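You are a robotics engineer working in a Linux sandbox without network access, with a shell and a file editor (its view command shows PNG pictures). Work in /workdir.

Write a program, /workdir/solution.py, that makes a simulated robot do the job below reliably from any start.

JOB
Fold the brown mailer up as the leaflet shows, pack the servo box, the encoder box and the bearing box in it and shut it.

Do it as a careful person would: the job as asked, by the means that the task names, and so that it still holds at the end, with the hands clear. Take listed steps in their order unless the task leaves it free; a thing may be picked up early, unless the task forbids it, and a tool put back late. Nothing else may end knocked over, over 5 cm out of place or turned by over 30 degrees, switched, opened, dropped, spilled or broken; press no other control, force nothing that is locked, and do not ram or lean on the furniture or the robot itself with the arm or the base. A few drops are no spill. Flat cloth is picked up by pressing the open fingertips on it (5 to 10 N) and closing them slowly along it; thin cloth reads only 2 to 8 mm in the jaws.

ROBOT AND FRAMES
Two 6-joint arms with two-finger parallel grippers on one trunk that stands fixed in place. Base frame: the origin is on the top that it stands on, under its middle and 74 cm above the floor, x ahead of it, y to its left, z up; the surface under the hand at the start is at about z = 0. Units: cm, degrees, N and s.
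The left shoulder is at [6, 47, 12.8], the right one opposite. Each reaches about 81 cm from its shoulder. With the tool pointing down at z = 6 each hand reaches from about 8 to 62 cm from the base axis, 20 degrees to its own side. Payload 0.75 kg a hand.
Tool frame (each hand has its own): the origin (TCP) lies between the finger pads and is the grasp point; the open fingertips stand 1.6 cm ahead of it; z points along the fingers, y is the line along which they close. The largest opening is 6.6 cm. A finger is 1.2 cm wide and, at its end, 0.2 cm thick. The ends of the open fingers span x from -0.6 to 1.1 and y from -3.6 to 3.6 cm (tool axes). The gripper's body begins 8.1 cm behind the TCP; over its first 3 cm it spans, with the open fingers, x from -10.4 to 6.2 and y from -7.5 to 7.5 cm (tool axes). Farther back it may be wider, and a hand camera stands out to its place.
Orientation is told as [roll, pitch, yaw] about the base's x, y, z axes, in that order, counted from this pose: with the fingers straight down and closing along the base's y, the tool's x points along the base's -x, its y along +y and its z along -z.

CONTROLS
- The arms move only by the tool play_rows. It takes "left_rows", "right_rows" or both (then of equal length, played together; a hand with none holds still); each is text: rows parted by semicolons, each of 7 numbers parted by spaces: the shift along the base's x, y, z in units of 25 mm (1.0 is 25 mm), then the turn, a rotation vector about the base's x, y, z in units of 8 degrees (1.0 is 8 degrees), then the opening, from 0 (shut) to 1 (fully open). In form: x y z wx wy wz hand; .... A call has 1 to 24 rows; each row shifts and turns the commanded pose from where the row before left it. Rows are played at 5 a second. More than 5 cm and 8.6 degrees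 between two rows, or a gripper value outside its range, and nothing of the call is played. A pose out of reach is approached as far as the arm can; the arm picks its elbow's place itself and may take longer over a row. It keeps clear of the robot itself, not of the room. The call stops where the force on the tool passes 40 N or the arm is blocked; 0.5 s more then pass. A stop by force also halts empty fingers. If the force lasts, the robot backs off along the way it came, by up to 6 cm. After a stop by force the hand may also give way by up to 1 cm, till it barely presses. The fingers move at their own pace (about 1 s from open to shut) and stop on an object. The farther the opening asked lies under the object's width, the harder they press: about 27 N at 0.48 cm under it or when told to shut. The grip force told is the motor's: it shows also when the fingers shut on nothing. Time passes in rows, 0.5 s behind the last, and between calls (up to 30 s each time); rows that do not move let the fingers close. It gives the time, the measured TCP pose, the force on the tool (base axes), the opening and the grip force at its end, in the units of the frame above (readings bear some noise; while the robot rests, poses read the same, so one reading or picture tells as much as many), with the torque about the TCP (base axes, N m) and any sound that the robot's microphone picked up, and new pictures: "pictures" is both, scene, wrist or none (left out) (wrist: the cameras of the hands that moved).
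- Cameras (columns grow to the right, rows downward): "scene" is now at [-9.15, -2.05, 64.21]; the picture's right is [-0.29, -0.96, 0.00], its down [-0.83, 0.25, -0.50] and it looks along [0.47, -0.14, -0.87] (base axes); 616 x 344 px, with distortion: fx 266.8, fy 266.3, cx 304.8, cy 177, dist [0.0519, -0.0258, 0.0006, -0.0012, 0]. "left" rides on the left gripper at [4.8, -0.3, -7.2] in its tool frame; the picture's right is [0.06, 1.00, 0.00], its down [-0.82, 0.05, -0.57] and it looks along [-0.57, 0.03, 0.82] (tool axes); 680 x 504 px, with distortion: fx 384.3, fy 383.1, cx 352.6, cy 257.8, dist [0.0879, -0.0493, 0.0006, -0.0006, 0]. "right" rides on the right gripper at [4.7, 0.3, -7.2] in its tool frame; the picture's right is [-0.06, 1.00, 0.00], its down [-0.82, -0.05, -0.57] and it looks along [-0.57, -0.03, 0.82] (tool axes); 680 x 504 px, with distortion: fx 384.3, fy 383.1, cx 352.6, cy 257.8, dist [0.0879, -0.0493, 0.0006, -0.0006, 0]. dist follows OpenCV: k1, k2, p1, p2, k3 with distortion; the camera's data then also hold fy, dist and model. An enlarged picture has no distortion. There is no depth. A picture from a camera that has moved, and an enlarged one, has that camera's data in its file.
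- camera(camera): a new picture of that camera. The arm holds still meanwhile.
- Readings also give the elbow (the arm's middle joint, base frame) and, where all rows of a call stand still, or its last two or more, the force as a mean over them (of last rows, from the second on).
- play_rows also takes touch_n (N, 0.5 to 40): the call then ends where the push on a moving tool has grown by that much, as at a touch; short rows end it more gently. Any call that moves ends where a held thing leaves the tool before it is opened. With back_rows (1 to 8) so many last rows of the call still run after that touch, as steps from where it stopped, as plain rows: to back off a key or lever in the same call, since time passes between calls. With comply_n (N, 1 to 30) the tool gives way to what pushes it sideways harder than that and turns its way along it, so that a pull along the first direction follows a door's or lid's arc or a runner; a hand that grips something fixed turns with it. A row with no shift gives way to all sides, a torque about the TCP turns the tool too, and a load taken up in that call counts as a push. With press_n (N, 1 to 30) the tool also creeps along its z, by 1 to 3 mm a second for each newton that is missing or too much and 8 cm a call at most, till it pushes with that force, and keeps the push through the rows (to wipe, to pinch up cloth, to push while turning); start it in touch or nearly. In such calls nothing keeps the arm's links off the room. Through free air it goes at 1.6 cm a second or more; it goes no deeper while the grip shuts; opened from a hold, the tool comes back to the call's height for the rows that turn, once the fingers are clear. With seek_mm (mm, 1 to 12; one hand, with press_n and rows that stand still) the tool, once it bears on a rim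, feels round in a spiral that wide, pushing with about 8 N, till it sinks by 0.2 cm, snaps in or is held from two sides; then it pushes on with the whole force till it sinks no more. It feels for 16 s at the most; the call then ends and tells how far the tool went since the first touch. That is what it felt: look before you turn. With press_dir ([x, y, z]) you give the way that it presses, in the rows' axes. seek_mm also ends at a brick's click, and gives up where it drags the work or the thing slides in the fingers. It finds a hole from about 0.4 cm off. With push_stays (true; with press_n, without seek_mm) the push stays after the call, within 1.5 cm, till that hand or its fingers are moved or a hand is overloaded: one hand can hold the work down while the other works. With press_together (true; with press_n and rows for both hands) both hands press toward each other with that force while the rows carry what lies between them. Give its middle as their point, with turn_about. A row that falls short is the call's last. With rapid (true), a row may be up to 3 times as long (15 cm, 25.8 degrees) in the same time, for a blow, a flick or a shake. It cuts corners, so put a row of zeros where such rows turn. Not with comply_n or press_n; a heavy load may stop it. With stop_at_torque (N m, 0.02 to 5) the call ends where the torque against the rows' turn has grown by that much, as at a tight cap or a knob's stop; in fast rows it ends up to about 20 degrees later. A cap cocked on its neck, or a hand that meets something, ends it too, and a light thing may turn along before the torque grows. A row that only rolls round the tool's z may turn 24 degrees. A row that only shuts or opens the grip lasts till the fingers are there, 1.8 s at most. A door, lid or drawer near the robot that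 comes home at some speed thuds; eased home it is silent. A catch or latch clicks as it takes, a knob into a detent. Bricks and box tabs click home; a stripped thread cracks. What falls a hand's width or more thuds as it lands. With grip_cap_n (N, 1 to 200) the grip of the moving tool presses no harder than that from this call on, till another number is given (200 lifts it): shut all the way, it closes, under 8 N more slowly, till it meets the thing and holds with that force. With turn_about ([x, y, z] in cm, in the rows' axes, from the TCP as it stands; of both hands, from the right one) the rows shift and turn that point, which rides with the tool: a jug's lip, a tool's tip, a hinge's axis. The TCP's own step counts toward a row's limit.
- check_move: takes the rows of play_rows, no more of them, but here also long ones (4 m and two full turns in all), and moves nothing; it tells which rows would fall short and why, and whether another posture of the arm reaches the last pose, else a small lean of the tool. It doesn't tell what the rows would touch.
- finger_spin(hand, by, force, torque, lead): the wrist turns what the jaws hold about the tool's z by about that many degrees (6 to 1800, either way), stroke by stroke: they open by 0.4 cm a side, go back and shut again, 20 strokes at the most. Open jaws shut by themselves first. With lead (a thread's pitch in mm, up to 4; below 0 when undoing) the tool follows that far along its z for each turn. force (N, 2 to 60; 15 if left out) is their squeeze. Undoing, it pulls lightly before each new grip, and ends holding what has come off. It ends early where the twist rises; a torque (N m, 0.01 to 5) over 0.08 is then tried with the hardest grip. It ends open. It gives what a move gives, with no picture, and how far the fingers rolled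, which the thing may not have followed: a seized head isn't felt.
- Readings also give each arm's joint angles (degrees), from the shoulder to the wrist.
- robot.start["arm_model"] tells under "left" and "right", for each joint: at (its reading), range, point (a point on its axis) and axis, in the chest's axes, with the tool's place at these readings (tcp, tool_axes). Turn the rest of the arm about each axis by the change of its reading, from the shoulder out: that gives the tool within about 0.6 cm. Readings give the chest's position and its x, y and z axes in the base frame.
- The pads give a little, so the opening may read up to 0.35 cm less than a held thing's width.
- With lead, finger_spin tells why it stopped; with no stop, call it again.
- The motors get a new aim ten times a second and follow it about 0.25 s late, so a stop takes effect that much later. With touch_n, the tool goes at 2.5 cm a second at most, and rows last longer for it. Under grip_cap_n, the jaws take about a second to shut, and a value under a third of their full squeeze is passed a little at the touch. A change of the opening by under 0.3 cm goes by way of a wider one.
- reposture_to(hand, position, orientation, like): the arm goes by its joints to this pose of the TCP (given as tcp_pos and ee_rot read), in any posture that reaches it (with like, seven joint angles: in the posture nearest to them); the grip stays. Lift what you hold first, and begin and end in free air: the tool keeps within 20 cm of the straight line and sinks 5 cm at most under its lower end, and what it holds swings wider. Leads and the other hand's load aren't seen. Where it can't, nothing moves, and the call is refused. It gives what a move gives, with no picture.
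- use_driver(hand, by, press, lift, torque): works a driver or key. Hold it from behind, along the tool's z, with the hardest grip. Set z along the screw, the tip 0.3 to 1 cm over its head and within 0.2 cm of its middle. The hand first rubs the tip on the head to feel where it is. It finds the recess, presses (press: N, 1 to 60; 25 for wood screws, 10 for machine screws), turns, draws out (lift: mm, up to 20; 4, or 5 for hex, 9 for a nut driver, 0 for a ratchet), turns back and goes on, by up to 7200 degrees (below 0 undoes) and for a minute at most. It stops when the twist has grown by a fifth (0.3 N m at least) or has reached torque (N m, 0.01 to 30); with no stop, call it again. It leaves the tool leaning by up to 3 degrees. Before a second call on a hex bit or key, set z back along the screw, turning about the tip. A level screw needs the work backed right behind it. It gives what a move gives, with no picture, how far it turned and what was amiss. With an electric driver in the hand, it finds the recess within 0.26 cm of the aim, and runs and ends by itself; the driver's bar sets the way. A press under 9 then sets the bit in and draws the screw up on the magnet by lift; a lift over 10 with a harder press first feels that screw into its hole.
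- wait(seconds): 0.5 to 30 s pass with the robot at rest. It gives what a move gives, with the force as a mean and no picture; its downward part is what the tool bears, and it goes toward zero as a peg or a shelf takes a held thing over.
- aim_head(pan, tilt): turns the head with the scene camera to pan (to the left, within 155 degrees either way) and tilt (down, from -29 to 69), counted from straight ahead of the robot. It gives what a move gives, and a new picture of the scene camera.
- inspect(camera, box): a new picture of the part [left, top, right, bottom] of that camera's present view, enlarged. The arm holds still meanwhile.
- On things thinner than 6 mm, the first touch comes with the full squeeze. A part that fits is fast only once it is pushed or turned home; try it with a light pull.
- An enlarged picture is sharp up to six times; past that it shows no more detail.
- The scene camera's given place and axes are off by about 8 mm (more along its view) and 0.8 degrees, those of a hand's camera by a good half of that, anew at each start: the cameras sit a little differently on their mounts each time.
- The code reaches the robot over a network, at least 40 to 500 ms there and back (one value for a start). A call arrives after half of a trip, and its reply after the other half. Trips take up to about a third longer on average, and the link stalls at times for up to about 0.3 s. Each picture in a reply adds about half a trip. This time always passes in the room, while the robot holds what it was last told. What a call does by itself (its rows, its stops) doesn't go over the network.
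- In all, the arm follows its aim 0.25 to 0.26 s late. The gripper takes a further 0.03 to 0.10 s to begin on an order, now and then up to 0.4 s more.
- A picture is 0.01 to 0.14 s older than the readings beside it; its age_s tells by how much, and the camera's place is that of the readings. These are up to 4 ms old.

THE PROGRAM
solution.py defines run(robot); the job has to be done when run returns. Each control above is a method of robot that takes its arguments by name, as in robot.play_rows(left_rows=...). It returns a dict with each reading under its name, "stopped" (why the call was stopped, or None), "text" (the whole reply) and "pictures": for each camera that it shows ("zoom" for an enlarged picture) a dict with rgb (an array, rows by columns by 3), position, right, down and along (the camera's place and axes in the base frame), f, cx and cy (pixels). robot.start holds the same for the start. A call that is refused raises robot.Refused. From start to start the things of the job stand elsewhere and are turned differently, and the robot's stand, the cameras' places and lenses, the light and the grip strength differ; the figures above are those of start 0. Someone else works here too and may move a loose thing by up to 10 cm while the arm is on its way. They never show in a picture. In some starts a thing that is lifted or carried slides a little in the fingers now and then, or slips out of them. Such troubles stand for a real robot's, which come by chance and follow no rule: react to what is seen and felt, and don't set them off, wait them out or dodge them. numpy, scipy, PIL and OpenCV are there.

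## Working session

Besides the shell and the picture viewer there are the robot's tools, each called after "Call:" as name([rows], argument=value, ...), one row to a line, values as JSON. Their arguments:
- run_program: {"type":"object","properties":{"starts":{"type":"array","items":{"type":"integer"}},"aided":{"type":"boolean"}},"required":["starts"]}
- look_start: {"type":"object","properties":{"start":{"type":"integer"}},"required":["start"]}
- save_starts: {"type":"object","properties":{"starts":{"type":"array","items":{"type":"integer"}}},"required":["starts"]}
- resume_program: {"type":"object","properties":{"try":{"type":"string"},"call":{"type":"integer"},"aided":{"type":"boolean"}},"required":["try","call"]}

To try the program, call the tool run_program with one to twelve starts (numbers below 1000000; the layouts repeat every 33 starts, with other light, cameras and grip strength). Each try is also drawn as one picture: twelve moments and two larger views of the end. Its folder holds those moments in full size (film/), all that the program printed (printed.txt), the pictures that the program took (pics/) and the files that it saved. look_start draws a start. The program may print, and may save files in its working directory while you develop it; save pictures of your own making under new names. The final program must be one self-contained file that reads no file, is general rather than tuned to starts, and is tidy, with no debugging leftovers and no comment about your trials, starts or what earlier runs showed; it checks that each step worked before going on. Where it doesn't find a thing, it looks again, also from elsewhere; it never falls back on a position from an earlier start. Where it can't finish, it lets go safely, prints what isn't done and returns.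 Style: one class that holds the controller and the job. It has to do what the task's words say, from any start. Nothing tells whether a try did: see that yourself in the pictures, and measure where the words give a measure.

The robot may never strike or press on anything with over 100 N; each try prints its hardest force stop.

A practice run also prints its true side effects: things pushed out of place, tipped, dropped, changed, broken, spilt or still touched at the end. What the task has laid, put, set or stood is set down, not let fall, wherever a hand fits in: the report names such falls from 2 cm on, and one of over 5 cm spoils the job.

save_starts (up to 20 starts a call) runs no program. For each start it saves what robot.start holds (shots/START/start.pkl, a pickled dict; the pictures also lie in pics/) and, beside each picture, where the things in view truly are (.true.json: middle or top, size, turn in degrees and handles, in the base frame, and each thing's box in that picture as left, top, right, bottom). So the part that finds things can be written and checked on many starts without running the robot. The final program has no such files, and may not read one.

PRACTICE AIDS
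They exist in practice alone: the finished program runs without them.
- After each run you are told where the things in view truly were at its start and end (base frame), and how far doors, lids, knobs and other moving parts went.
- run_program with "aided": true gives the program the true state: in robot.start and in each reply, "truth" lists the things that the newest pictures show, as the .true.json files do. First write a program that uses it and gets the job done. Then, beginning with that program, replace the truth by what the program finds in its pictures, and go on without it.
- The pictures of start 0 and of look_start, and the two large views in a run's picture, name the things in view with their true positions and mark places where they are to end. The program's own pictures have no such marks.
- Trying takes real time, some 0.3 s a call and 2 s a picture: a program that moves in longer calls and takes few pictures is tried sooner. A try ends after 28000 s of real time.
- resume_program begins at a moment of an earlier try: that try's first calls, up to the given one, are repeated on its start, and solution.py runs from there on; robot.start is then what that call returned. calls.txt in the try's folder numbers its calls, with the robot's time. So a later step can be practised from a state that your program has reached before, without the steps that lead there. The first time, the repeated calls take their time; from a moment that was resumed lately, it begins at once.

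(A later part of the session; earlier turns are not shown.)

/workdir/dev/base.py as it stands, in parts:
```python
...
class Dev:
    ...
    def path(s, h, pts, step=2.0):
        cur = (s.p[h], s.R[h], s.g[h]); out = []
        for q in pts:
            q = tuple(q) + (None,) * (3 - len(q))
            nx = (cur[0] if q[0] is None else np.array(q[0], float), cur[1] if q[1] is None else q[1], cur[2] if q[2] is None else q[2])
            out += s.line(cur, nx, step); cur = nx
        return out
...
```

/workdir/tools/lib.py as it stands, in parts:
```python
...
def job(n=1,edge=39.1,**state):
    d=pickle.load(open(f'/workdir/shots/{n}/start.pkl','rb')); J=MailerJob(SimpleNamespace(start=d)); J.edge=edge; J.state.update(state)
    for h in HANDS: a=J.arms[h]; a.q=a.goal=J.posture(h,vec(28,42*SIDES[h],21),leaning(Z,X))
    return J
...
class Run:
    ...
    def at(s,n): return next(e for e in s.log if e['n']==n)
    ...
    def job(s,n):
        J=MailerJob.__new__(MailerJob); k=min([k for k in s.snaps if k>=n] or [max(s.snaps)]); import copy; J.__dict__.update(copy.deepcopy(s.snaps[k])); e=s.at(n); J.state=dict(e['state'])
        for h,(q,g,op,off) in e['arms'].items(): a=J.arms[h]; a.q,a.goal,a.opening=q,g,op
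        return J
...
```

```bash
cd /workdir; cat runs/080_start31/printed.txt; echo; cat runs/080_start76/printed.txt; echo; tail -n 75 runs/080_start31/calls.txt | cut -c1-220; ls runs/080_start31 runs/080_start31/pics | head -80
```

```text
Trying to fold the back wall up: stopped in row 10 (right hand): the force on the tool passed its limit at 40 N (the readings are from after the stop); the commanded pose is now the measured one.
Trying to fold the back wall up: stopped in row 5 (right hand): the force on the tool passed its limit at 40 N (the readings are from after the stop); the commanded pose is now the measured one.
Trying to fold the back wall up: stopped in row 7 (right hand): the force on the tool passed its limit at 40 N (the readings are from after the stop); the commanded pose is now the measured one.
Stopped, could not fold the back wall up. Not done: raising the front and back wall, folding the ears, locking the side walls, folding the lid's flaps, packing the boxes, shutting the lid.

Trying to fold the back wall up: stopped in row 12 (right hand): the force on the tool passed its limit at 40 N (the readings are from after the stop); the commanded pose is now the measured one.
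Trying to fold the back wall up: stopped in row 1 (right hand): the force on the tool passed its limit at 40 N (the readings are from after the stop); the commanded pose is now the measured one.
Trying to fold the front wall up: the mailer is not seen as it should be.
Trying to fold the front wall up: the mailer is not seen as it should be.
Stopped, the mailer is not seen as it should be. Not done: raising the front and back wall, folding the ears, locking the side walls, folding the lid's flaps, packing the boxes, shutting the lid.

147 365.9 s play_rows
148 366.6 s inspect
149 369.3 s play_rows
150 375.2 s play_rows
151 379.9 s play_rows
152 400.8 s wait
153 406.1 s play_rows
154 408.9 s play_rows
155 411.0 s play_rows
156 412.6 s play_rows
157 414.2 s play_rows
158 414.8 s inspect
159 419.8 s play_rows
160 422.3 s reposture_to
161 426.4 s play_rows
162 427.8 s play_rows
163 429.2 s play_rows
164 432.2 s play_rows
165 433.6 s play_rows
166 435.0 s play_rows
167 438.4 s play_rows
168 438.9 s inspect
169 444.7 s play_rows
170 445.2 s inspect
171 448.4 s play_rows
172 448.9 s inspect
173 451.4 s play_rows
174 453.0 s play_rows
175 454.6 s play_rows
176 456.8 s play_rows
177 458.3 s play_rows
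178 459.9 s play_rows
179 460.4 s inspect
180 465.4 s play_rows
181 466.6 s play_rows
182 468.0 s play_rows
183 469.8 s play_rows
184 471.4 s play_rows
185 473.2 s play_rows
186 473.7 s inspect
187 477.0 s play_rows
188 479.2 s play_rows
189 480.9 s play_rows
190 483.0 s play_rows
191 485.9 s play_rows
192 490.1 s play_rows
193 490.5 s inspect
194 496.0 s play_rows
195 497.2 s play_rows
196 498.5 s play_rows
197 500.3 s play_rows
198 501.9 s play_rows
199 503.7 s play_rows
200 504.2 s inspect
201 506.3 s play_rows
202 508.5 s play_rows
203 510.1 s play_rows
204 512.3 s play_rows
205 513.9 s play_rows
206 518.1 s play_rows
207 518.6 s inspect
208 523.9 s play_rows
209 525.1 s play_rows
210 526.6 s play_rows
211 528.5 s play_rows
212 530.1 s play_rows
213 531.9 s play_rows
214 532.4 s inspect
215 535.5 s play_rows
216 537.8 s play_rows
217 539.3 s play_rows
218 541.7 s play_rows
219 544.1 s play_rows
220 548.4 s play_rows
221 548.8 s inspect
runs/080_start31:
calls.txt
film
film.png
pics
printed.txt
solution.py

runs/080_start31/pics:
000_left.json
000_left.png
000_right.json
000_right.png
000_scene.json
000_scene.png
001_scene.json
001_scene.png
005_zoom.json
005_zoom.png
008_left.json
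008_left.png
012_left.json
012_left.png
017_left.json
017_left.png
021_left.json
021_left.png
024_left.json
024_left.png
027_left.json
027_left.png
031_left.json
031_left.png
034_left.json
034_left.png
037_left.json
037_left.png
043_right.json
043_right.png
047_right.json
047_right.png
051_right.json
051_right.png
055_right.json
055_right.png
059_right.json
059_right.png
063_right.json
063_right.png
065_right.json
065_right.png
069_right.json
069_right.png
073_right.json
073_right.png
076_zoom.json
076_zoom.png
077_scene.json
077_scene.png
080_right.json
080_right.png
082_right.json
082_right.png
095_scene.json
095_scene.png
096_zoom.json
096_zoom.png
097_zoom.json
097_zoom.png
100_left.json
100_left.png
103_left.json
103_left.png
115_scene.json
115_scene.png
116_zoom.json
116_zoom.png
119_left.json
119_left.png
121_left.json
```

```bash
cd /workdir; cat /tmp/lifts.py; cat tools/cl.py; cat dev/logged.py; cat tools/build.py; ls runs | tr '\n' ' '
```

```text
exec(open('/workdir/tools/lib.py').read())
import os
for d in sorted(glob.glob('/workdir/runs/0[67]*')):
    if not os.path.exists(d+'/log.pkl') or d<'/workdir/runs/064': continue
    R=Run(os.path.basename(d)+'/')
    w=next((e for e in R.log if e['call']=='wait' and 'lift_back_wall' in e['who']),None)
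    if not w: continue
    n=w['n']; J=R.job(n); e0=R.at(n-4); T={**e0['state'],**e0['true']}; J.state.update(x=T['x'],y=T['y'],yaw=T['yaw'],**{k:0 for k in PANELS})
    m=b=99
    for back in range(0,70,3):
        J.state['back']=back; r=J.rim(); hi=r[(r[:,2]>2.5)&(r[:,2]<14)]
        if len(hi): m=min(m,np.hypot(hi[:,0],hi[:,1]).min()); b=min(b,np.hypot(hi[:,0]-6,hi[:,1]+47).min())
    if J.edge>37 and m>9: continue
    e=R.at(n-2); a=J.arms['left']; a.q,a.goal=e['arms']['left'][:2]; miss=np.linalg.norm(J.pose('left')[0]-J.goal('left')[0])
    later=[x for x in R.log if n<x['n']<n+110]; L=later[-1]['true']
    print(os.path.basename(d),'edge %.1f'%J.edge,'(%.1f %.1f %.0f)'%(T['x'],T['y'],T['yaw']),'mast %.1f base %.1f'%(m,b),'miss %.1f F %.0f'%(miss,e['left_force'][2]),'mid back %.0f lid %.0f'%(e['true']['back'],e['true']['lid']),'held %.0f rest %.0f'%(w['true']['back'],R.at(n+3)['true']['back']),'slid %.1f'%(w['true']['x']-T['x']),'later lid %.0f Lw %.0f Rw %.0f'%(L['lid'],L['left wing'],L['right wing']),flush=True)
"""cl.py RUN a b : logged calls with tips in the (true) mailer frame, miss from goal, force"""
exec(open('/workdir/tools/lib.py').read())
np.set_printoptions(precision=1,floatmode='fixed')
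R=Run(sys.argv[1]); J=R.job(int(sys.argv[2])); last={}
f=lambda v,p=1:' '.join('%.*f'%(p,x) for x in v)
for e in R.log:
    if int(sys.argv[2])<=e['n']<=int(sys.argv[3]):
        T={**e['state'],**e['true']}; out=[]
        for h,(q,g,op,off) in e['arms'].items():
            if h+'_rows' in e['args'] or e['call']=='wait' and h+'_force' in e:
                a=J.arms[h]; a.q,a.goal=q,g; tip=J.pose(h)[0]; Rm=turn(Z,T['yaw'])
                out.append('%s[%s] miss[%s] F[%s] op%.1f'%(h[0],f((tip-vec(T['x'],T['y'],0))@Rm),f((tip-J.goal(h)[0])@Rm),f(np.array(e[h+'_force'])@Rm,0),op))
        ch=['%s=%.*f'%(k.replace('left ','L').replace('right ','R').replace(' ear','E'),k in'xy',v) for k,v in e['true'].items() if last and abs(v-last.get(k,v))>(.25 if k in 'xy' else 1.5)]
        for k,v in e['true'].items():
            if k not in last or abs(v-last[k])>(.25 if k in 'xy' else 1.5): last[k]=v
        print(e['n'],'/'.join(w[:9] for w in e['who']),e['call'] if e['call']!='play_rows' else e['args'].get('press_n',''),*out,*ch,'STOP' if e.get('stopped') else '',e.get('heard') or '')
import pickle, copy, glob, time, traceback, inspect as _ins
np.set_printoptions(precision=1, suppress=True, linewidth=200)
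def true_state(truth, state):
    state = dict(state)
    for t in truth:
        if t['name'] == 'brown mailer': state.update(x=t['centre'][0], y=t['centre'][1], yaw=(t['yaw'] + 90) % 360 - 180, tilt=t['tilt'])
        elif 'now' in t:
            n = t['name'][13:].replace('lid wing', 'wing').replace('wall top', 'top').replace(' wall', '').replace('tuck flap', 'tuck')
            state[n.replace('left', 'R').replace('right', 'left').replace('R', 'right')] = t['now']
    return state
def short(n): return n.replace('left ', 'L').replace('right ', 'R').replace(' ear', 'E')
class Logged(MailerJob):
    def __init__(self, robot):
        self.log, self.n, self.true, self.t0, self.stage, self.snaps, self.things = [], 0, {}, time.time(), 0, {}, {}
        self.out = open('trace.txt', 'w', buffering=1)
        if 'resume' in OPT:
            run, call = OPT['resume'].split(':')
            self.__dict__.update(pickle.load(open(sorted(glob.glob(f'/workdir/runs/{run}*'))[0] + '/snaps.pkl', 'rb'))[int(call)]); self.robot = robot; self.reply = robot.start; self.__dict__.setdefault('missed', set())
        else: super().__init__(robot)
        self.start = {k: v for k, v in robot.start.items() if k != 'pictures'}
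    def say(self, *a): print('#%d' % self.n, *a, file=self.out)
    def snap(self):
        keep = {k: v for k, v in self.__dict__.items() if k not in ('robot', 'log', 'out', 'snaps', 't0', 'reply', 'cameras', 'overview', 'start')}
        lite = lambda v: SimpleNamespace(**{k: x for k, x in vars(v).items() if k not in ('maps', 'rgb')})
        self.snaps[self.n] = dict(copy.deepcopy(keep), cameras={h: lite(v) for h, v in self.cameras.items()}, overview=self.overview and lite(self.overview))
    def call(self, name, **args):
        who = [f.function for f in _ins.stack(0)[1:9] if f.function not in ('call', 'play', 'move', '<lambda>', 'act', 'ensure', 'wrapped')][:2]
        robot, got, error = self.robot, [], None
        self.robot = SimpleNamespace(Refused=robot.Refused, **{name: lambda **a: (got.append(getattr(robot, name)(**a)), got[0])[1]})
        try: super().call(name, **args)
        except RuntimeError as e: error = e
        finally: self.robot = robot
        if not got: self.say('REFUSED', who, error); raise error
        r = got[0]
        self.n += 1; self.true = true_state(r.get('truth', []), self.true)
        for t in r.get('truth', []):
            if t['name'].endswith('box'): self.things[t['name']] = t
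        pics = {k: dict(p, rgb=cv2.imencode('.jpg', p['rgb'][..., ::-1], [cv2.IMWRITE_JPEG_QUALITY, 97, cv2.IMWRITE_JPEG_SAMPLING_FACTOR, cv2.IMWRITE_JPEG_SAMPLING_FACTOR_444])[1]) for k, p in (r.get('pictures') or {}).items()}
        self.log.append(dict(r, n=self.n, call=name, args=args, who=who, pictures=pics, state=dict(self.state), true=dict(self.true), arms={h: (a.q, a.goal, a.opening, a.offsets.copy()) for h, a in self.arms.items()}))
        if r.get('stopped'): self.say('STOP', who, r['stopped'][8:85])
        if r.get('heard'): self.say('HEARD', r['heard'])
        for k in r:
            if 'reach' in k or 'short' in k: self.say('SHORT', who, k[:5], str(r[k])[:70])
        if error: raise error
        return r
    def best_state(self, *a):
        r = super().best_state(*a); self.sup = r[1]; return r
    def locate(self, angles=None, *a, **k):
        try: super().locate(angles, *a, **k)
        finally:
            T = self.true; f = lambda n, p=0: '%s=%.*f' % (short(n), p, self.state[n]) + ('(%+.*f)' % (p, self.state[n] - T[n]) if n in T and abs(self.state[n] - T[n]) > (.25 if p else 1.5) else '')
            off = [f'{short(n)}!{T[n]:.0f}' for n in PANELS if n in T and n not in (angles or {}) and abs(T[n] - self.state[n]) > 9]
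            self.say('  ', _ins.stack(0)[1].function[:9], f('x', 1), f('y', 1), f('yaw'), *[f(n) for n in angles or {}], *off, 'sup %.2f' % self.sup if self.sup < .85 else '', 'TILT %s' % T['tilt'] if T.get('tilt') else '')
            self.snap()
    def ensure(self, what, done, act, measure, **k):
        if 'tries' in OPT and k.get('tries', 3) < 7: k['tries'] = int(OPT['tries'])
        def wrapped():
            self.snap(); self.say(what, 't=%d real=%d' % (self.reply.get('time_s', 0), time.time() - self.t0))
            try: act()
            except RuntimeError as e: self.say('TROUBLE', str(e)[:100], [f.name for f in traceback.extract_tb(e.__traceback__)][1:6]); raise
        super().ensure(what, done, wrapped, measure, **k)
    def calibrate(self):
        super().calibrate(); ok = True; T = self.true
        self.say('calibrated', ok, 'edge %.1f' % self.edge, vec(*(self.state[k] - T.get(k, 0) for k in ('x', 'y', 'yaw'))), *[a.offsets for a in self.arms.values()], 'real=%d' % (time.time() - self.t0)); return ok
    def spot_box(self, view, name, *a, **k):
        b = super().spot_box(view, name, *a, **k); t = self.things.get(name)
        if b and t and (np.linalg.norm(b.place[:2] - t['centre'][:2]) > (1.5 if view.camera == 'scene' else .9) or abs((b.yaw - t['yaw'] + 180) % 360 - 180) > 5 or b.likeness < .62): self.say('  ', name, view.camera, 'err', b.place[:2] - t['centre'][:2], (b.yaw - t['yaw'] + 180) % 360 - 180, 'like %.2f' % b.likeness)
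        return b
for k, name in enumerate(('prepare', 'clear_table', 'raise_walls', 'fold_ears', 'raise_sides', 'fold_lid_flaps', 'pack', 'shut')):
    def stage(self, k=k, name=name):
        if k < self.stage or k > int(OPT.get('stop', 99)): return
        self.stage = k; self.snap(); self.say('==', k, name); getattr(MailerJob, name)(self)
    setattr(Logged, name, stage)
def run(robot):
    d = Logged(robot)
    try:
        if 'do' in OPT: exec(open(OPT['do']).read(), dict(globals(), d=d))
        else: d.run()
    except BaseException: d.say('CRASH', traceback.format_exc()[-900:]); raise
    finally:
        d.say('END', ' '.join('%s=%.0f' % (short(n), v) for n, v in d.true.items()), 'real=%d cpu=%d mem=%d' % (time.time() - d.t0, time.process_time(), __import__('resource').getrusage(0).ru_maxrss / 1024))
        pickle.dump(d.snaps, open('snaps.pkl', 'wb')); pickle.dump(d.log, open('log.pkl', 'wb'))
"""build.py            -> final solution.py
   build.py dev [k=v]  -> with logging (resume=run:call, stop=stage number, do=python code)"""
import sys,glob
files=sorted(glob.glob('/workdir/src/*.py')); s=''.join(open(f).read() for f in files)
if len(sys.argv)>1: s+='\nOPT=%r\n'%dict(a.split('=',1) for a in sys.argv[2:])+open('/workdir/dev/logged.py').read()
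compile(s,'solution.py','exec')
open('/workdir/solution.py','w').write(s)
002_start1 003_start1 004_start1 006_start3 007_start1 008_start1 009_start1 010_start1 010_start17 011_start1 012_start1 013_start1 014_start1 015_start1 016_start1 017_start1 018_start1 019_start1 020_start1 021_start1 022_start1 023_start1 024_start1 025_start1 026_start1 027_start1 028_start1 029_start1 030_start1 031_start1 032_start1 033_start1 034_start1 035_start1 036_start1 037_start1 038_start1 039_start1 040_start1 041_start1 042_start1 043_start1 044_start1 045_start1 046_start1 047_start1 048_start1 049_start1 050_start1 051_start1 052_start1 053_start1 054_start1 055_start1 056_start1 057_start11 057_start15 057_start18 058_start11 059_start1 059_start11 059_start15 059_start19 060_start1 061_start1 062_start1 063_start10 063_start11 063_start18 063_start3 063_start4 063_start7 064_start0 064_start12 064_start13 064_start14 064_start16 064_start18 064_start2 064_start4 064_start5 064_start6 064_start7 065_start0 065_start34 065_start36 065_start39 065_start40 065_start41 065_start42 065_start43 065_start44 065_start48 065_start50 065_start52 066_start36 067_start36 068_start36 069_start67 069_start68 069_start70 069_start71 069_start78 069_start84 070_start104 070_start36 070_start67 070_start68 070_start70 070_start78 070_start84 070_start99 071_start68 072_start68 073_start68 074_start68 075_start102 075_start105 075_start106 075_start107 075_start108 075_start109 075_start67 075_start68 075_start70 075_start78 076_start20 076_start21 076_start22 076_start23 076_start24 076_start25 076_start26 076_start27 076_start28 076_start29 078_start20 079_start20 080_start30 080_start31 080_start32 080_start37 080_start51 080_start53 080_start54 080_start61 080_start73 080_start76 
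```

```bash
cd /workdir; cat > /tmp/pins.py <<'EOF'
exec(open('/workdir/tools/lib.py').read())
import os
for d in sorted(glob.glob('/workdir/runs/0[67]*')):
    if not os.path.exists(d+'/log.pkl') or d<'/workdir/runs/064': continue
    R=Run(os.path.basename(d)+'/')
    w=[e for e in R.log if e['call']=='wait' and 'fold_back_wall' in e['who']]
    if not w: continue
    n=w[0]['n']; J=R.job(n)
    ps=[e for e in R.log if e['n']<n and e['args'].get('push_stays')]
    p=ps[-1]; es=[e for e in R.log if p['n']<=e['n']<=w[-1]['n']+2 and 'right_force' in e]
    T={**p['state'],**p['true']}; T2=es[-1]['true']
    F=np.array([e['right_force'] for e in es]); q=p['arms']['right'][0]
    print(os.path.basename(d),'e%.0f'%J.edge,'(%.1f %.1f %.0f)'%(T['x'],T['y'],T['yaw']),'q',np.round(q).astype(int),'ask %.0f'%p['args']['press_n'],'F0',np.round(F[0]).astype(int),'|F|',' '.join('%.0f'%v for v in np.linalg.norm(F,axis=1)[[0,1,2,4,-3,-1]]),'max %.0f'%np.linalg.norm(F,axis=1).max(),'still',p.get('right_still pressing with'),'slid %.1f %.1f %.0f'%(T2['x']-T['x'],T2['y']-T['y'],T2['yaw']-T['yaw']),'STOP' if any(e.get('stopped') for e in R.log if n-40<e['n']<n) else '',flush=True)
EOF
time python3 /tmp/pins.py
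```

```text
064_start0 e39 (29.1 -14.6 -4) q [   2    6  143   62   51 -111] ask 19 F0 [ 6  3 24] |F| 25 29 30 29 26 26 max 30 still 18.6 slid 0.2 0.0 -1 
064_start12 e39 (29.0 -15.4 -4) q [   2    6  142   58   52 -114] ask 19 F0 [ 7  2 26] |F| 27 30 29 29 28 28 max 30 still 18.9 slid 0.1 0.1 0 
064_start13 e39 (29.1 -15.5 -3) q [   1    7  141   58   54 -116] ask 19 F0 [ 6  1 25] |F| 26 27 30 29 29 29 max 30 still 19.1 slid 0.1 0.0 -1 
064_start14 e39 (29.1 -15.1 -4) q [   2    6  142   61   52 -110] ask 19 F0 [10  3 21] |F| 24 28 27 26 26 26 max 28 still 18.8 slid 0.2 0.0 0 
064_start16 e38 (29.3 -14.2 -4) q [   3    5  144   64   48 -115] ask 18 F0 [11  2 22] |F| 25 27 28 28 26 27 max 28 still 18.3 slid 0.1 0.0 -1 
064_start18 e34 (25.4 -11.3 -9) q [  13   -2  154   73   43 -113] ask 16 F0 [ 4  6 23] |F| 24 27 27 27 25 25 max 28 still 16 slid 0.5 -0.2 -1 
064_start2 e38 (29.1 -14.7 -4) q [   0    5  143   66   51 -114] ask 19 F0 [ 6 -1 24] |F| 25 26 26 26 29 28 max 30 still 18.6 slid 0.1 0.1 0 
064_start4 e34 (25.2 -11.6 -9) q [  12   -2  154   75   45 -113] ask 16 F0 [ 4  9 22] |F| 24 29 28 28 26 24 max 29 still 16 slid 0.6 -0.1 -2 
064_start5 e38 (29.2 -14.9 -4) q [   2    6  143   62   51 -111] ask 19 F0 [10  4 24] |F| 26 28 27 27 28 28 max 28 still 18.6 slid 0.2 -0.1 0 
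064_start6 e39 (28.9 -15.5 -4) q [   0    7  141   60   56 -112] ask 19 F0 [11  4 23] |F| 26 29 26 29 28 28 max 29 still 18.9 slid 0.1 -0.1 -1 
064_start7 e34 (25.2 -11.1 -9) q [  12   -3  155   80   43 -115] ask 16 F0 [ 1  8 24] |F| 26 32 32 31 33 28 max 33 still 16 slid 0.3 0.0 -1 
065_start0 e39 (29.0 -14.5 -4) q [   2    6  143   62   51 -110] ask 19 F0 [ 5 -1 24] |F| 25 26 27 26 28 28 max 29 still 18.6 slid 0.3 -0.1 -1 
065_start34 e39 (29.1 -15.1 -4) q [   0    6  142   63   53 -114] ask 19 F0 [ 7  1 24] |F| 25 26 26 26 28 28 max 29 still 18.8 slid 0.3 0.0 -1 
065_start36 e39 (29.1 -15.3 -3) q [   1    7  140   59   54 -114] ask 19 F0 [10 -2 24] |F| 26 27 26 29 29 30 max 30 still 19.2 slid 0.2 0.0 0 
065_start39 e40 (28.7 -16.0 -4) q [   0    7  140   58   56 -112] ask 19 F0 [11  0 23] |F| 26 27 29 28 26 27 max 29 still 19.3 slid 0.1 0.0 0 
065_start40 e34 (25.3 -11.4 -9) q [  11   -2  155   79   44 -114] ask 16 F0 [ 0  7 22] |F| 24 28 31 25 27 27 max 31 still 16 slid 0.4 -0.1 -1 
065_start41 e39 (29.0 -15.3 -4) q [   0    7  141   59   55 -112] ask 19 F0 [11  2 23] |F| 26 30 26 27 28 27 max 30 still 19.1 slid 0.1 -0.1 -1 
065_start42 e39 (29.2 -14.3 -2) q [   4    6  142   59   49 -112] ask 19 F0 [11  3 23] |F| 26 28 27 26 27 27 max 29 still 18.7 slid 0.2 0.0 -1 
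065_start43 e34 (25.1 -11.8 -10) q [  12   -3  155   75   45 -110] ask 16 F0 [ 4  7 25] |F| 26 30 29 27 28 27 max 30 still 16 slid 0.4 -0.1 -1 
065_start44 e34 (24.7 -10.7 -9) q [  16   -2  155   76   42 -114] ask 16 F0 [ 4  9 21] |F| 23 28 24 24 28 27 max 30 still 16 slid 0.7 -0.1 -2 STOP
065_start48 e39 (29.0 -15.7 -3) q [  -1    7  141   61   55 -111] ask 19 F0 [13  0 24] |F| 27 28 26 27 29 29 max 30 still 19.2 slid 0.1 0.0 -1 
065_start50 e39 (28.9 -15.4 -3) q [   0    7  141   61   55 -111] ask 19 F0 [10  0 26] |F| 27 29 29 28 27 28 max 29 still 19.1 slid 0.1 0.0 -1 
065_start52 e39 (28.6 -15.3 -3) q [   1    6  141   58   55 -111] ask 19 F0 [11  1 23] |F| 25 29 28 28 28 28 max 30 still 19 slid 0.3 0.0 -1 
069_start67 e39 (28.9 -15.3 -4) q [   0    6  142   63   53 -113] ask 19 F0 [ 7  2 22] |F| 24 29 28 30 28 28 max 30 still 18.8 slid 0.1 0.0 0 
069_start68 e38 (29.2 -14.6 -4) q [   1    5  144   67   51 -116] ask 19 F0 [ 9 -1 24] |F| 26 26 26 26 27 27 max 28 still 18.5 slid 0.2 0.0 -1 
069_start70 e34 (25.1 -11.5 -9) q [  12   -2  155   77   44 -115] ask 16 F0 [ 6 11 17] |F| 21 29 26 29 25 25 max 31 still 16 slid 0.4 -0.2 -2 
069_start71 e39 (29.3 -15.4 -4) q [   1    6  142   61   52 -109] ask 19 F0 [ 7  1 23] |F| 24 30 29 28 26 27 max 30 still 18.8 slid 0.2 0.0 0 
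069_start78 e39 (29.0 -15.1 -3) q [   2    7  141   58   53 -114] ask 19 F0 [13  0 23] |F| 27 27 30 29 28 29 max 30 still 18.9 slid 0.1 0.0 -1 
069_start84 e34 (25.5 -11.2 -9) q [  13   -1  154   73   43 -113] ask 16 F0 [ 3  8 23] |F| 24 28 28 28 26 25 max 30 still 16 slid 0.7 -0.3 -2 
070_start104 e39 (29.4 -15.4 -4) q [   1    6  142   60   52 -110] ask 19 F0 [ 8 -2 23] |F| 24 27 29 28 27 27 max 29 still 18.8 slid 0.2 0.0 0 
070_start36 e39 (29.2 -15.3 -3) q [   1    7  141   60   54 -114] ask 19 F0 [ 8  1 26] |F| 28 30 29 28 28 28 max 30 still 19.1 slid 0.2 -0.1 -1 
070_start67 e39 (28.9 -15.4 -4) q [   0    6  142   63   53 -113] ask 19 F0 [ 6  2 21] |F| 22 26 27 27 27 27 max 27 still 18.8 slid 0.2 0.0 0 
070_start68 e38 (29.3 -14.6 -4) q [   0    6  143   67   51 -116] ask 19 F0 [ 5  0 24] |F| 25 28 27 27 27 27 max 28 still 18.6 slid 0.3 0.0 -1 
070_start70 e34 (25.0 -11.9 -9) q [  11   -2  155   76   45 -114] ask 16 F0 [ 6  8 21] |F| 23 29 28 27 28 24 max 30 still 16 slid 0.5 -0.1 -2 
070_start78 e39 (29.0 -15.1 -4) q [   2    6  142   59   52 -114] ask 19 F0 [10  0 24] |F| 27 28 29 28 30 30 max 30 still 18.9 slid 0.2 0.0 0 
070_start84 e34 (25.5 -11.3 -9) q [  13   -1  154   72   43 -113] ask 16 F0 [ 3 10 22] |F| 24 26 25 28 27 26 max 29 still 16 slid 0.6 -0.2 -1 
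070_start99 e39 (29.1 -14.9 -4) q [   1    6  142   61   52 -111] ask 19 F0 [ 8  5 21] |F| 23 30 29 29 29 28 max 30 still 18.8 slid 0.2 0.0 0 
075_start102 e39 (28.9 -15.5 -3) q [   1    7  140   59   54 -115] ask 19 F0 [11  4 22] |F| 25 31 28 27 28 28 max 31 still 19.2 slid 0.1 0.0 0 
075_start105 e40 (28.5 -16.0 -3) q [   0    7  140   58   57 -111] ask 19 F0 [12  1 22] |F| 26 27 26 27 27 27 max 28 still 19.3 slid 0.1 0.0 0 
075_start106 e34 (25.3 -10.9 -9) q [  12   -2  155   80   43 -114] ask 16 F0 [ 3 10 22] |F| 24 31 28 32 27 27 max 32 still 16 slid 0.5 -0.1 -1 STOP
075_start107 e38 (28.5 -15.3 -5) q [   1    6  143   61   55 -112] ask 19 F0 [13  2 21] |F| 25 29 28 27 26 26 max 29 still 18.6 slid 0.1 0.0 -1 
075_start108 e38 (28.9 -14.1 -4) q [   5    4  145   61   47 -113] ask 18 F0 [10  2 22] |F| 24 28 28 28 27 27 max 28 still 18.1 slid 0.1 0.0 0 
075_start109 e34 (25.2 -11.6 -10) q [  12   -3  155   75   45 -110] ask 16 F0 [ 3  5 28] |F| 29 30 27 30 31 30 max 31 still 16 slid 0.3 -0.1 -1 
075_start67 e39 (29.0 -15.3 -4) q [   0    6  143   64   53 -114] ask 19 F0 [ 6  2 23] |F| 24 30 28 29 29 29 max 30 still 18.7 slid 0.2 0.0 -1 
075_start68 e38 (29.0 -14.6 -4) q [   0    6  143   67   51 -116] ask 19 F0 [ 8  0 26] |F| 27 26 29 29 28 27 max 29 still 18.5 slid 0.2 0.0 0 
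075_start70 e34 (25.2 -11.8 -9) q [  11   -2  155   76   45 -114] ask 16 F0 [ 9  7 20] |F| 24 27 25 26 27 28 max 29 still 16 slid 0.4 -0.1 -2 
075_start78 e39 (28.9 -15.0 -3) q [   2    7  142   59   53 -115] ask 19 F0 [10  1 26] |F| 27 30 29 29 29 29 max 30 still 18.9 slid 0.2 0.0 -1 
079_start20 e29 (24.3 -13.6 -10) q [   6   -4  157   73   46 -119] ask 16 F0 [ 1  7 23] |F| 24 30 31 32 35 29 max 35 still 16 slid 0.3 0.0 0 
real	0m7.366s
user	0m5.492s
sys	0m0.593s
```

```bash
cd /workdir; grep -n -B3 -A6 STOP runs/065_start44/trace.txt | cut -c1-200; grep -n -B3 -A6 STOP runs/075_start106/trace.txt | cut -c1-200
```

```text
25-#189    act x=24.8 y=-11.5(-0.4) yaw=-10 sup 0.85 
26-#196    ensure x=24.7 y=-11.2(-0.4) yaw=-11  
27-#203    has_moved x=24.7 y=-11.2(-0.4) yaw=-11  
28:#205 STOP ['go', 'fold_back_wall'] (right hand): the force on the tool passed its limit at 40 N (the readings ar
29:#206 STOP ['go', 'fold_back_wall'] in row 14 (left hand): the force on the tool passed its limit at 40 N (the re
30-#206 SHORT ['go', 'fold_back_wall'] left  row 13 (row 13: joint 4 at its end (1 is at the shoulder); short by 3.
31-#206 TROUBLE stopped in row 14 (left hand): the force on the tool passed its limit at 40 N (the readings are from ['<lambda>', 'fold_back_wall', 'go', 'play']
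32-#214    measure_b x=24.7 y=-11.2(-0.4) yaw=-11 back=49(-2) LbackE=-26(-34) RbackE=-31(-31) sup 0.82 
33-#214 fold the back wall up t=457 real=582
34-#221    has_moved x=24.7 y=-11.1(-0.4) yaw=-10 LbackE!8 RbackE!0 sup 0.82 
35-#229    has_moved x=25.0 y=-11.2(-0.4) yaw=-11 back=138 LbackE!-3 RbackE!-5  
--
66-#443    shift x=29.3(+0.3) y=3.8(-0.4) yaw=1  
67-#448    ensure x=29.7 y=-3.4(-0.4) yaw=-3  
68-#455    has_moved x=29.7 y=-3.4(-0.5) yaw=-3  
69:#462 STOP ['roll_side', 'raise_side'] in row 7 (left hand): the held thing left the tool; the commanded pose is now
70-#467 HEARD click, click
71-#477    measure_s x=29.4 y=-3.8(-0.5) yaw=-2 Louter=89 Ltop=83 Linner=104(+8)  
72-#477 == 5 fold_lid_flaps
73-#477 fold the left wing in t=1075 real=1319
74-#477 move the mailer t=1075 real=1319
75-#483    shift x=29.4 y=-3.7(-0.4) yaw=-2  
23-#156    act x=25.2 y=-11.9(-0.3) yaw=-10  
24-#163    attempt x=25.2 y=-11.5 yaw=-10 sup 0.85 
25-#170    has_moved x=25.2 y=-11.3 yaw=-9  
26:#175 STOP ['fold_back_wall', 'attempt'] in row 3 (left hand): the force on the tool passed its limit at 40 N (the rea
27-#175 TROUBLE stopped in row 3 (left hand): the force on the tool passed its limit at 40 N (the readings are from  ['<lambda>', 'fold_back_wall', 'move', 'play', 'call']
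28-#176 SHORT ['back_out', 'let_go'] left  row 4 (row 4: the arm would meet the robot's body; short by 1.1 cm and
29-#186    measure_b x=25.2 y=-11.3 yaw=-10 back=45(-4) LbackE=13(+5) RbackE=5(+5)  
30-#186 fold the back wall up t=417 real=634
31-#193    has_moved x=25.3 y=-11.2(-0.3) yaw=-9  
32-#201    has_moved x=25.4 y=-11.3(-0.3) yaw=-10 back=138(-2) LbackE!-5 RbackE!-6  
--
98-#605 == 7 shut
99-#605 shut the lid t=1386 real=2099
100-#611    lower_lid x=23.6 y=-3.1 yaw=0  
101:#616 STOP ['lower_lid', 'attempt'] in row 2 (right hand): the held thing left the tool; the commanded pose is no
102-#631    measure x=23.9 y=-2.9 yaw=0 lid=91 tuck=90  
103-#632 END x=24 y=-3 yaw=0 tilt=0 RfrontE=90 Rtop=83 Router=90 Rinner=96 front=89 RbackE=90 LfrontE=90 back=91 Linner=95 Ltop=85 Louter=90 LbackE=90 lid=91 Lwing=93 tuck=89 Rwing=94 real=2237 cpu=12
```

```bash
cd /workdir; python3 tools/cl.py 065_start44 197 207; python3 - <<'EOF'
exec(open('/workdir/tools/lib.py').read())
R=Run('065_start44')
for n in (202,204,205,206):
    e=R.at(n); print(n,e['call'],e['text'][:1500] if n in (202,205) else (e['right_force'],e['right_tcp_pos'],e['right_joint angles']))
EOF
sed -n 140,215p runs/080_start76/calls.txt | tr '\n' ';'
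```

```text
197 go/press  r[2.2 -16.3 4.5] miss[-0.2 0.1 -0.2] F[11 5 -4] op0.0  
198 press/pin  r[2.3 -16.5 2.3] miss[-0.1 -0.1 0.1] F[2 1 6] op0.0  
199 press/pin  r[2.3 -16.4 1.4] miss[-0.1 -0.0 0.1] F[2 -2 7] op0.0  
200 press/pin 6 r[2.1 -16.7 1.1] miss[-0.1 0.1 -0.3] F[1 1 6] op0.0  
201 press/pin 11.0 r[2.3 -16.6 0.8] miss[0.3 0.5 -0.5] F[-5 -4 29] op0.0  
202 press/pin 16.0 r[2.3 -16.7 0.8] miss[0.5 0.8 -0.5] F[0 11 13] op0.0  
203 look/look_at inspect  
204 go/fold_back  l[14.2 41.8 19.7] miss[0.1 0.1 -0.2] F[12 -4 0] op0.0  
205 go/fold_back reposture_to STOP 
206 go/fold_back  l[-0.5 20.5 1.0] miss[14.1 -1.6 -4.8] F[-3 3 -3] op0.0 STOP 
207 back_out/let_go  l[-5.3 26.0 5.9] miss[0.1 0.1 -0.5] F[9 -9 -10] op0.0  
202 play_rows time_s: 431.0
left_tcp_pos: [24.92, 6.09, 5.98]
left_ee_rot: [-20.5, -9.1, 3.5]
left_force: [2.8, -6.0, -3.9]
left_torque: [-0.16, -0.09, -0.01]
left_opening: 0.01
left_grip_force: 17.3
left_joint angles: [65.5, 12.6, 0.0, 110.4, -1.2, 34.8, 68.1]
left_elbow: [10.97, 35.73, 40.79]
right_tcp_pos: [23.53, -28.56, 1.52]
right_ee_rot: [21.8, -37.0, 55.5]
right_force: [2.1, 10.9, 12.6]
right_still pressing with: 16
right_torque: [0.11, -0.13, -0.36]
right_opening: 0.02
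right_grip_force: 15.0
right_joint angles: [16.2, -2.8, 0.0, 155.9, 76.0, 41.4, -113.0]
right_elbow: [10.67, -45.74, 43.18]
right joints allow a turn about the tool's z of: [170.0, -60.0]
chest position: [0.01, 0.01, 12.81]
chest axes: [[1.0, 0.0, 0.0002], [0.0, 1.0, -0.0002], [-0.0002, 0.0002, 1.0]]
head pan, tilt: [0.0, 68.8]
204 play_rows ([-5.8, -5.4, 38.5], [23.52, -28.55, 1.51], [16.0, -2.6, 0.0, 156.1, 76.7, 41.5, -114.5])
205 reposture_to time_s: 436.0
left_tcp_pos: [50.73, 26.21, 31.9]
left_ee_rot: [0.8, -80.1, -25.7]
left_force: [1.9, -0.3, 1.0]
left_torque: [0.02, -0.08, -0.01]
left_opening: 0.01
left_grip_force: 17.2
left_joint angles: [24.9, -9.8, 0.0, 115.3, 0.8, -5.5, -0.9]
left_elbow: [6.69, 46.67, 43.27]
right_tcp_pos: [23.56, -28.53, 1.57]
right_ee_rot: [21.3, -38.0, 56.4]
right_force: [-2.0, 0.9, 5.1]
right_torque: [-0.28, -0.1, -0.06]
right_opening: 0.02
right_grip_force: 15.5
right_joint angles: [15.9, -2.7, 0.0, 156.1, 77.0, 41.7, -115.2]
right_elbow: [10.55, -45.8, 43.14]
chest position: [0.01, 0.01, 12.81]
chest axes: [[1.0, 0.0, 0.0], [0.0, 1.0, 0.0], [0.0, 0.0, 1.0]]
head pan, tilt: [0.0, 68.8]
stops so far: 1, the hardest at 40 N
stopped (right hand): the force on the tool passed its limit at 40 N (the readings are from after the stop); the commanded pose is now the measured one
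206 play_rows ([-3.5, 0.0, 1.7], [23.57, -28.52, 1.58], [15.8, -2.7, 0.0, 156.1, 77.1, 41.8, -115.2])
140 338.0 s play_rows;141 339.7 s play_rows;142 341.2 s play_rows;143 343.7 s play_rows;144 345.2 s play_rows;145 347.6 s play_rows;146 350.1 s play_rows;147 352.3 s play_rows;148 353.6 s play_rows;149 355.4 s play_rows;150 356.6 s play_rows;151 357.9 s play_rows;152 359.7 s play_rows;153 361.2 s play_rows;154 363.0 s play_rows;155 363.4 s inspect;156 366.3 s play_rows;157 372.1 s play_rows;158 376.6 s play_rows;159 397.6 s wait;160 402.8 s play_rows;161 405.6 s play_rows;162 407.7 s play_rows;163 409.3 s play_rows;164 410.6 s play_rows;165 411.1 s inspect;166 416.2 s play_rows;167 418.7 s reposture_to;168 422.7 s play_rows;169 424.0 s play_rows;170 425.4 s play_rows;171 428.3 s play_rows;172 429.7 s play_rows;173 431.0 s play_rows;174 434.4 s play_rows;175 434.8 s inspect;176 440.3 s play_rows;177 440.8 s inspect;178 444.1 s play_rows;179 444.6 s inspect;180 447.1 s play_rows;181 448.7 s play_rows;182 450.2 s play_rows;183 452.4 s play_rows;184 453.9 s play_rows;185 455.5 s play_rows;186 455.9 s inspect;187 461.1 s play_rows;188 462.4 s play_rows;189 463.7 s play_rows;190 465.5 s play_rows;191 467.0 s play_rows;192 468.8 s play_rows;193 469.2 s inspect;194 472.9 s play_rows;195 475.1 s play_rows;196 476.6 s play_rows;197 478.8 s play_rows;198 481.2 s play_rows;199 485.4 s play_rows;200 485.8 s inspect;201 491.2 s play_rows;202 492.6 s play_rows;203 493.9 s play_rows;204 495.7 s play_rows;205 497.2 s play_rows;206 499.0 s play_rows;207 499.4 s inspect;208 502.3 s play_rows;209 504.8 s reposture_to;210 509.6 s play_rows;211 511.0 s play_rows;212 513.6 s play_rows;213 519.5 s play_rows;214 520.6 s play_rows;215 521.0 s inspect;
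```

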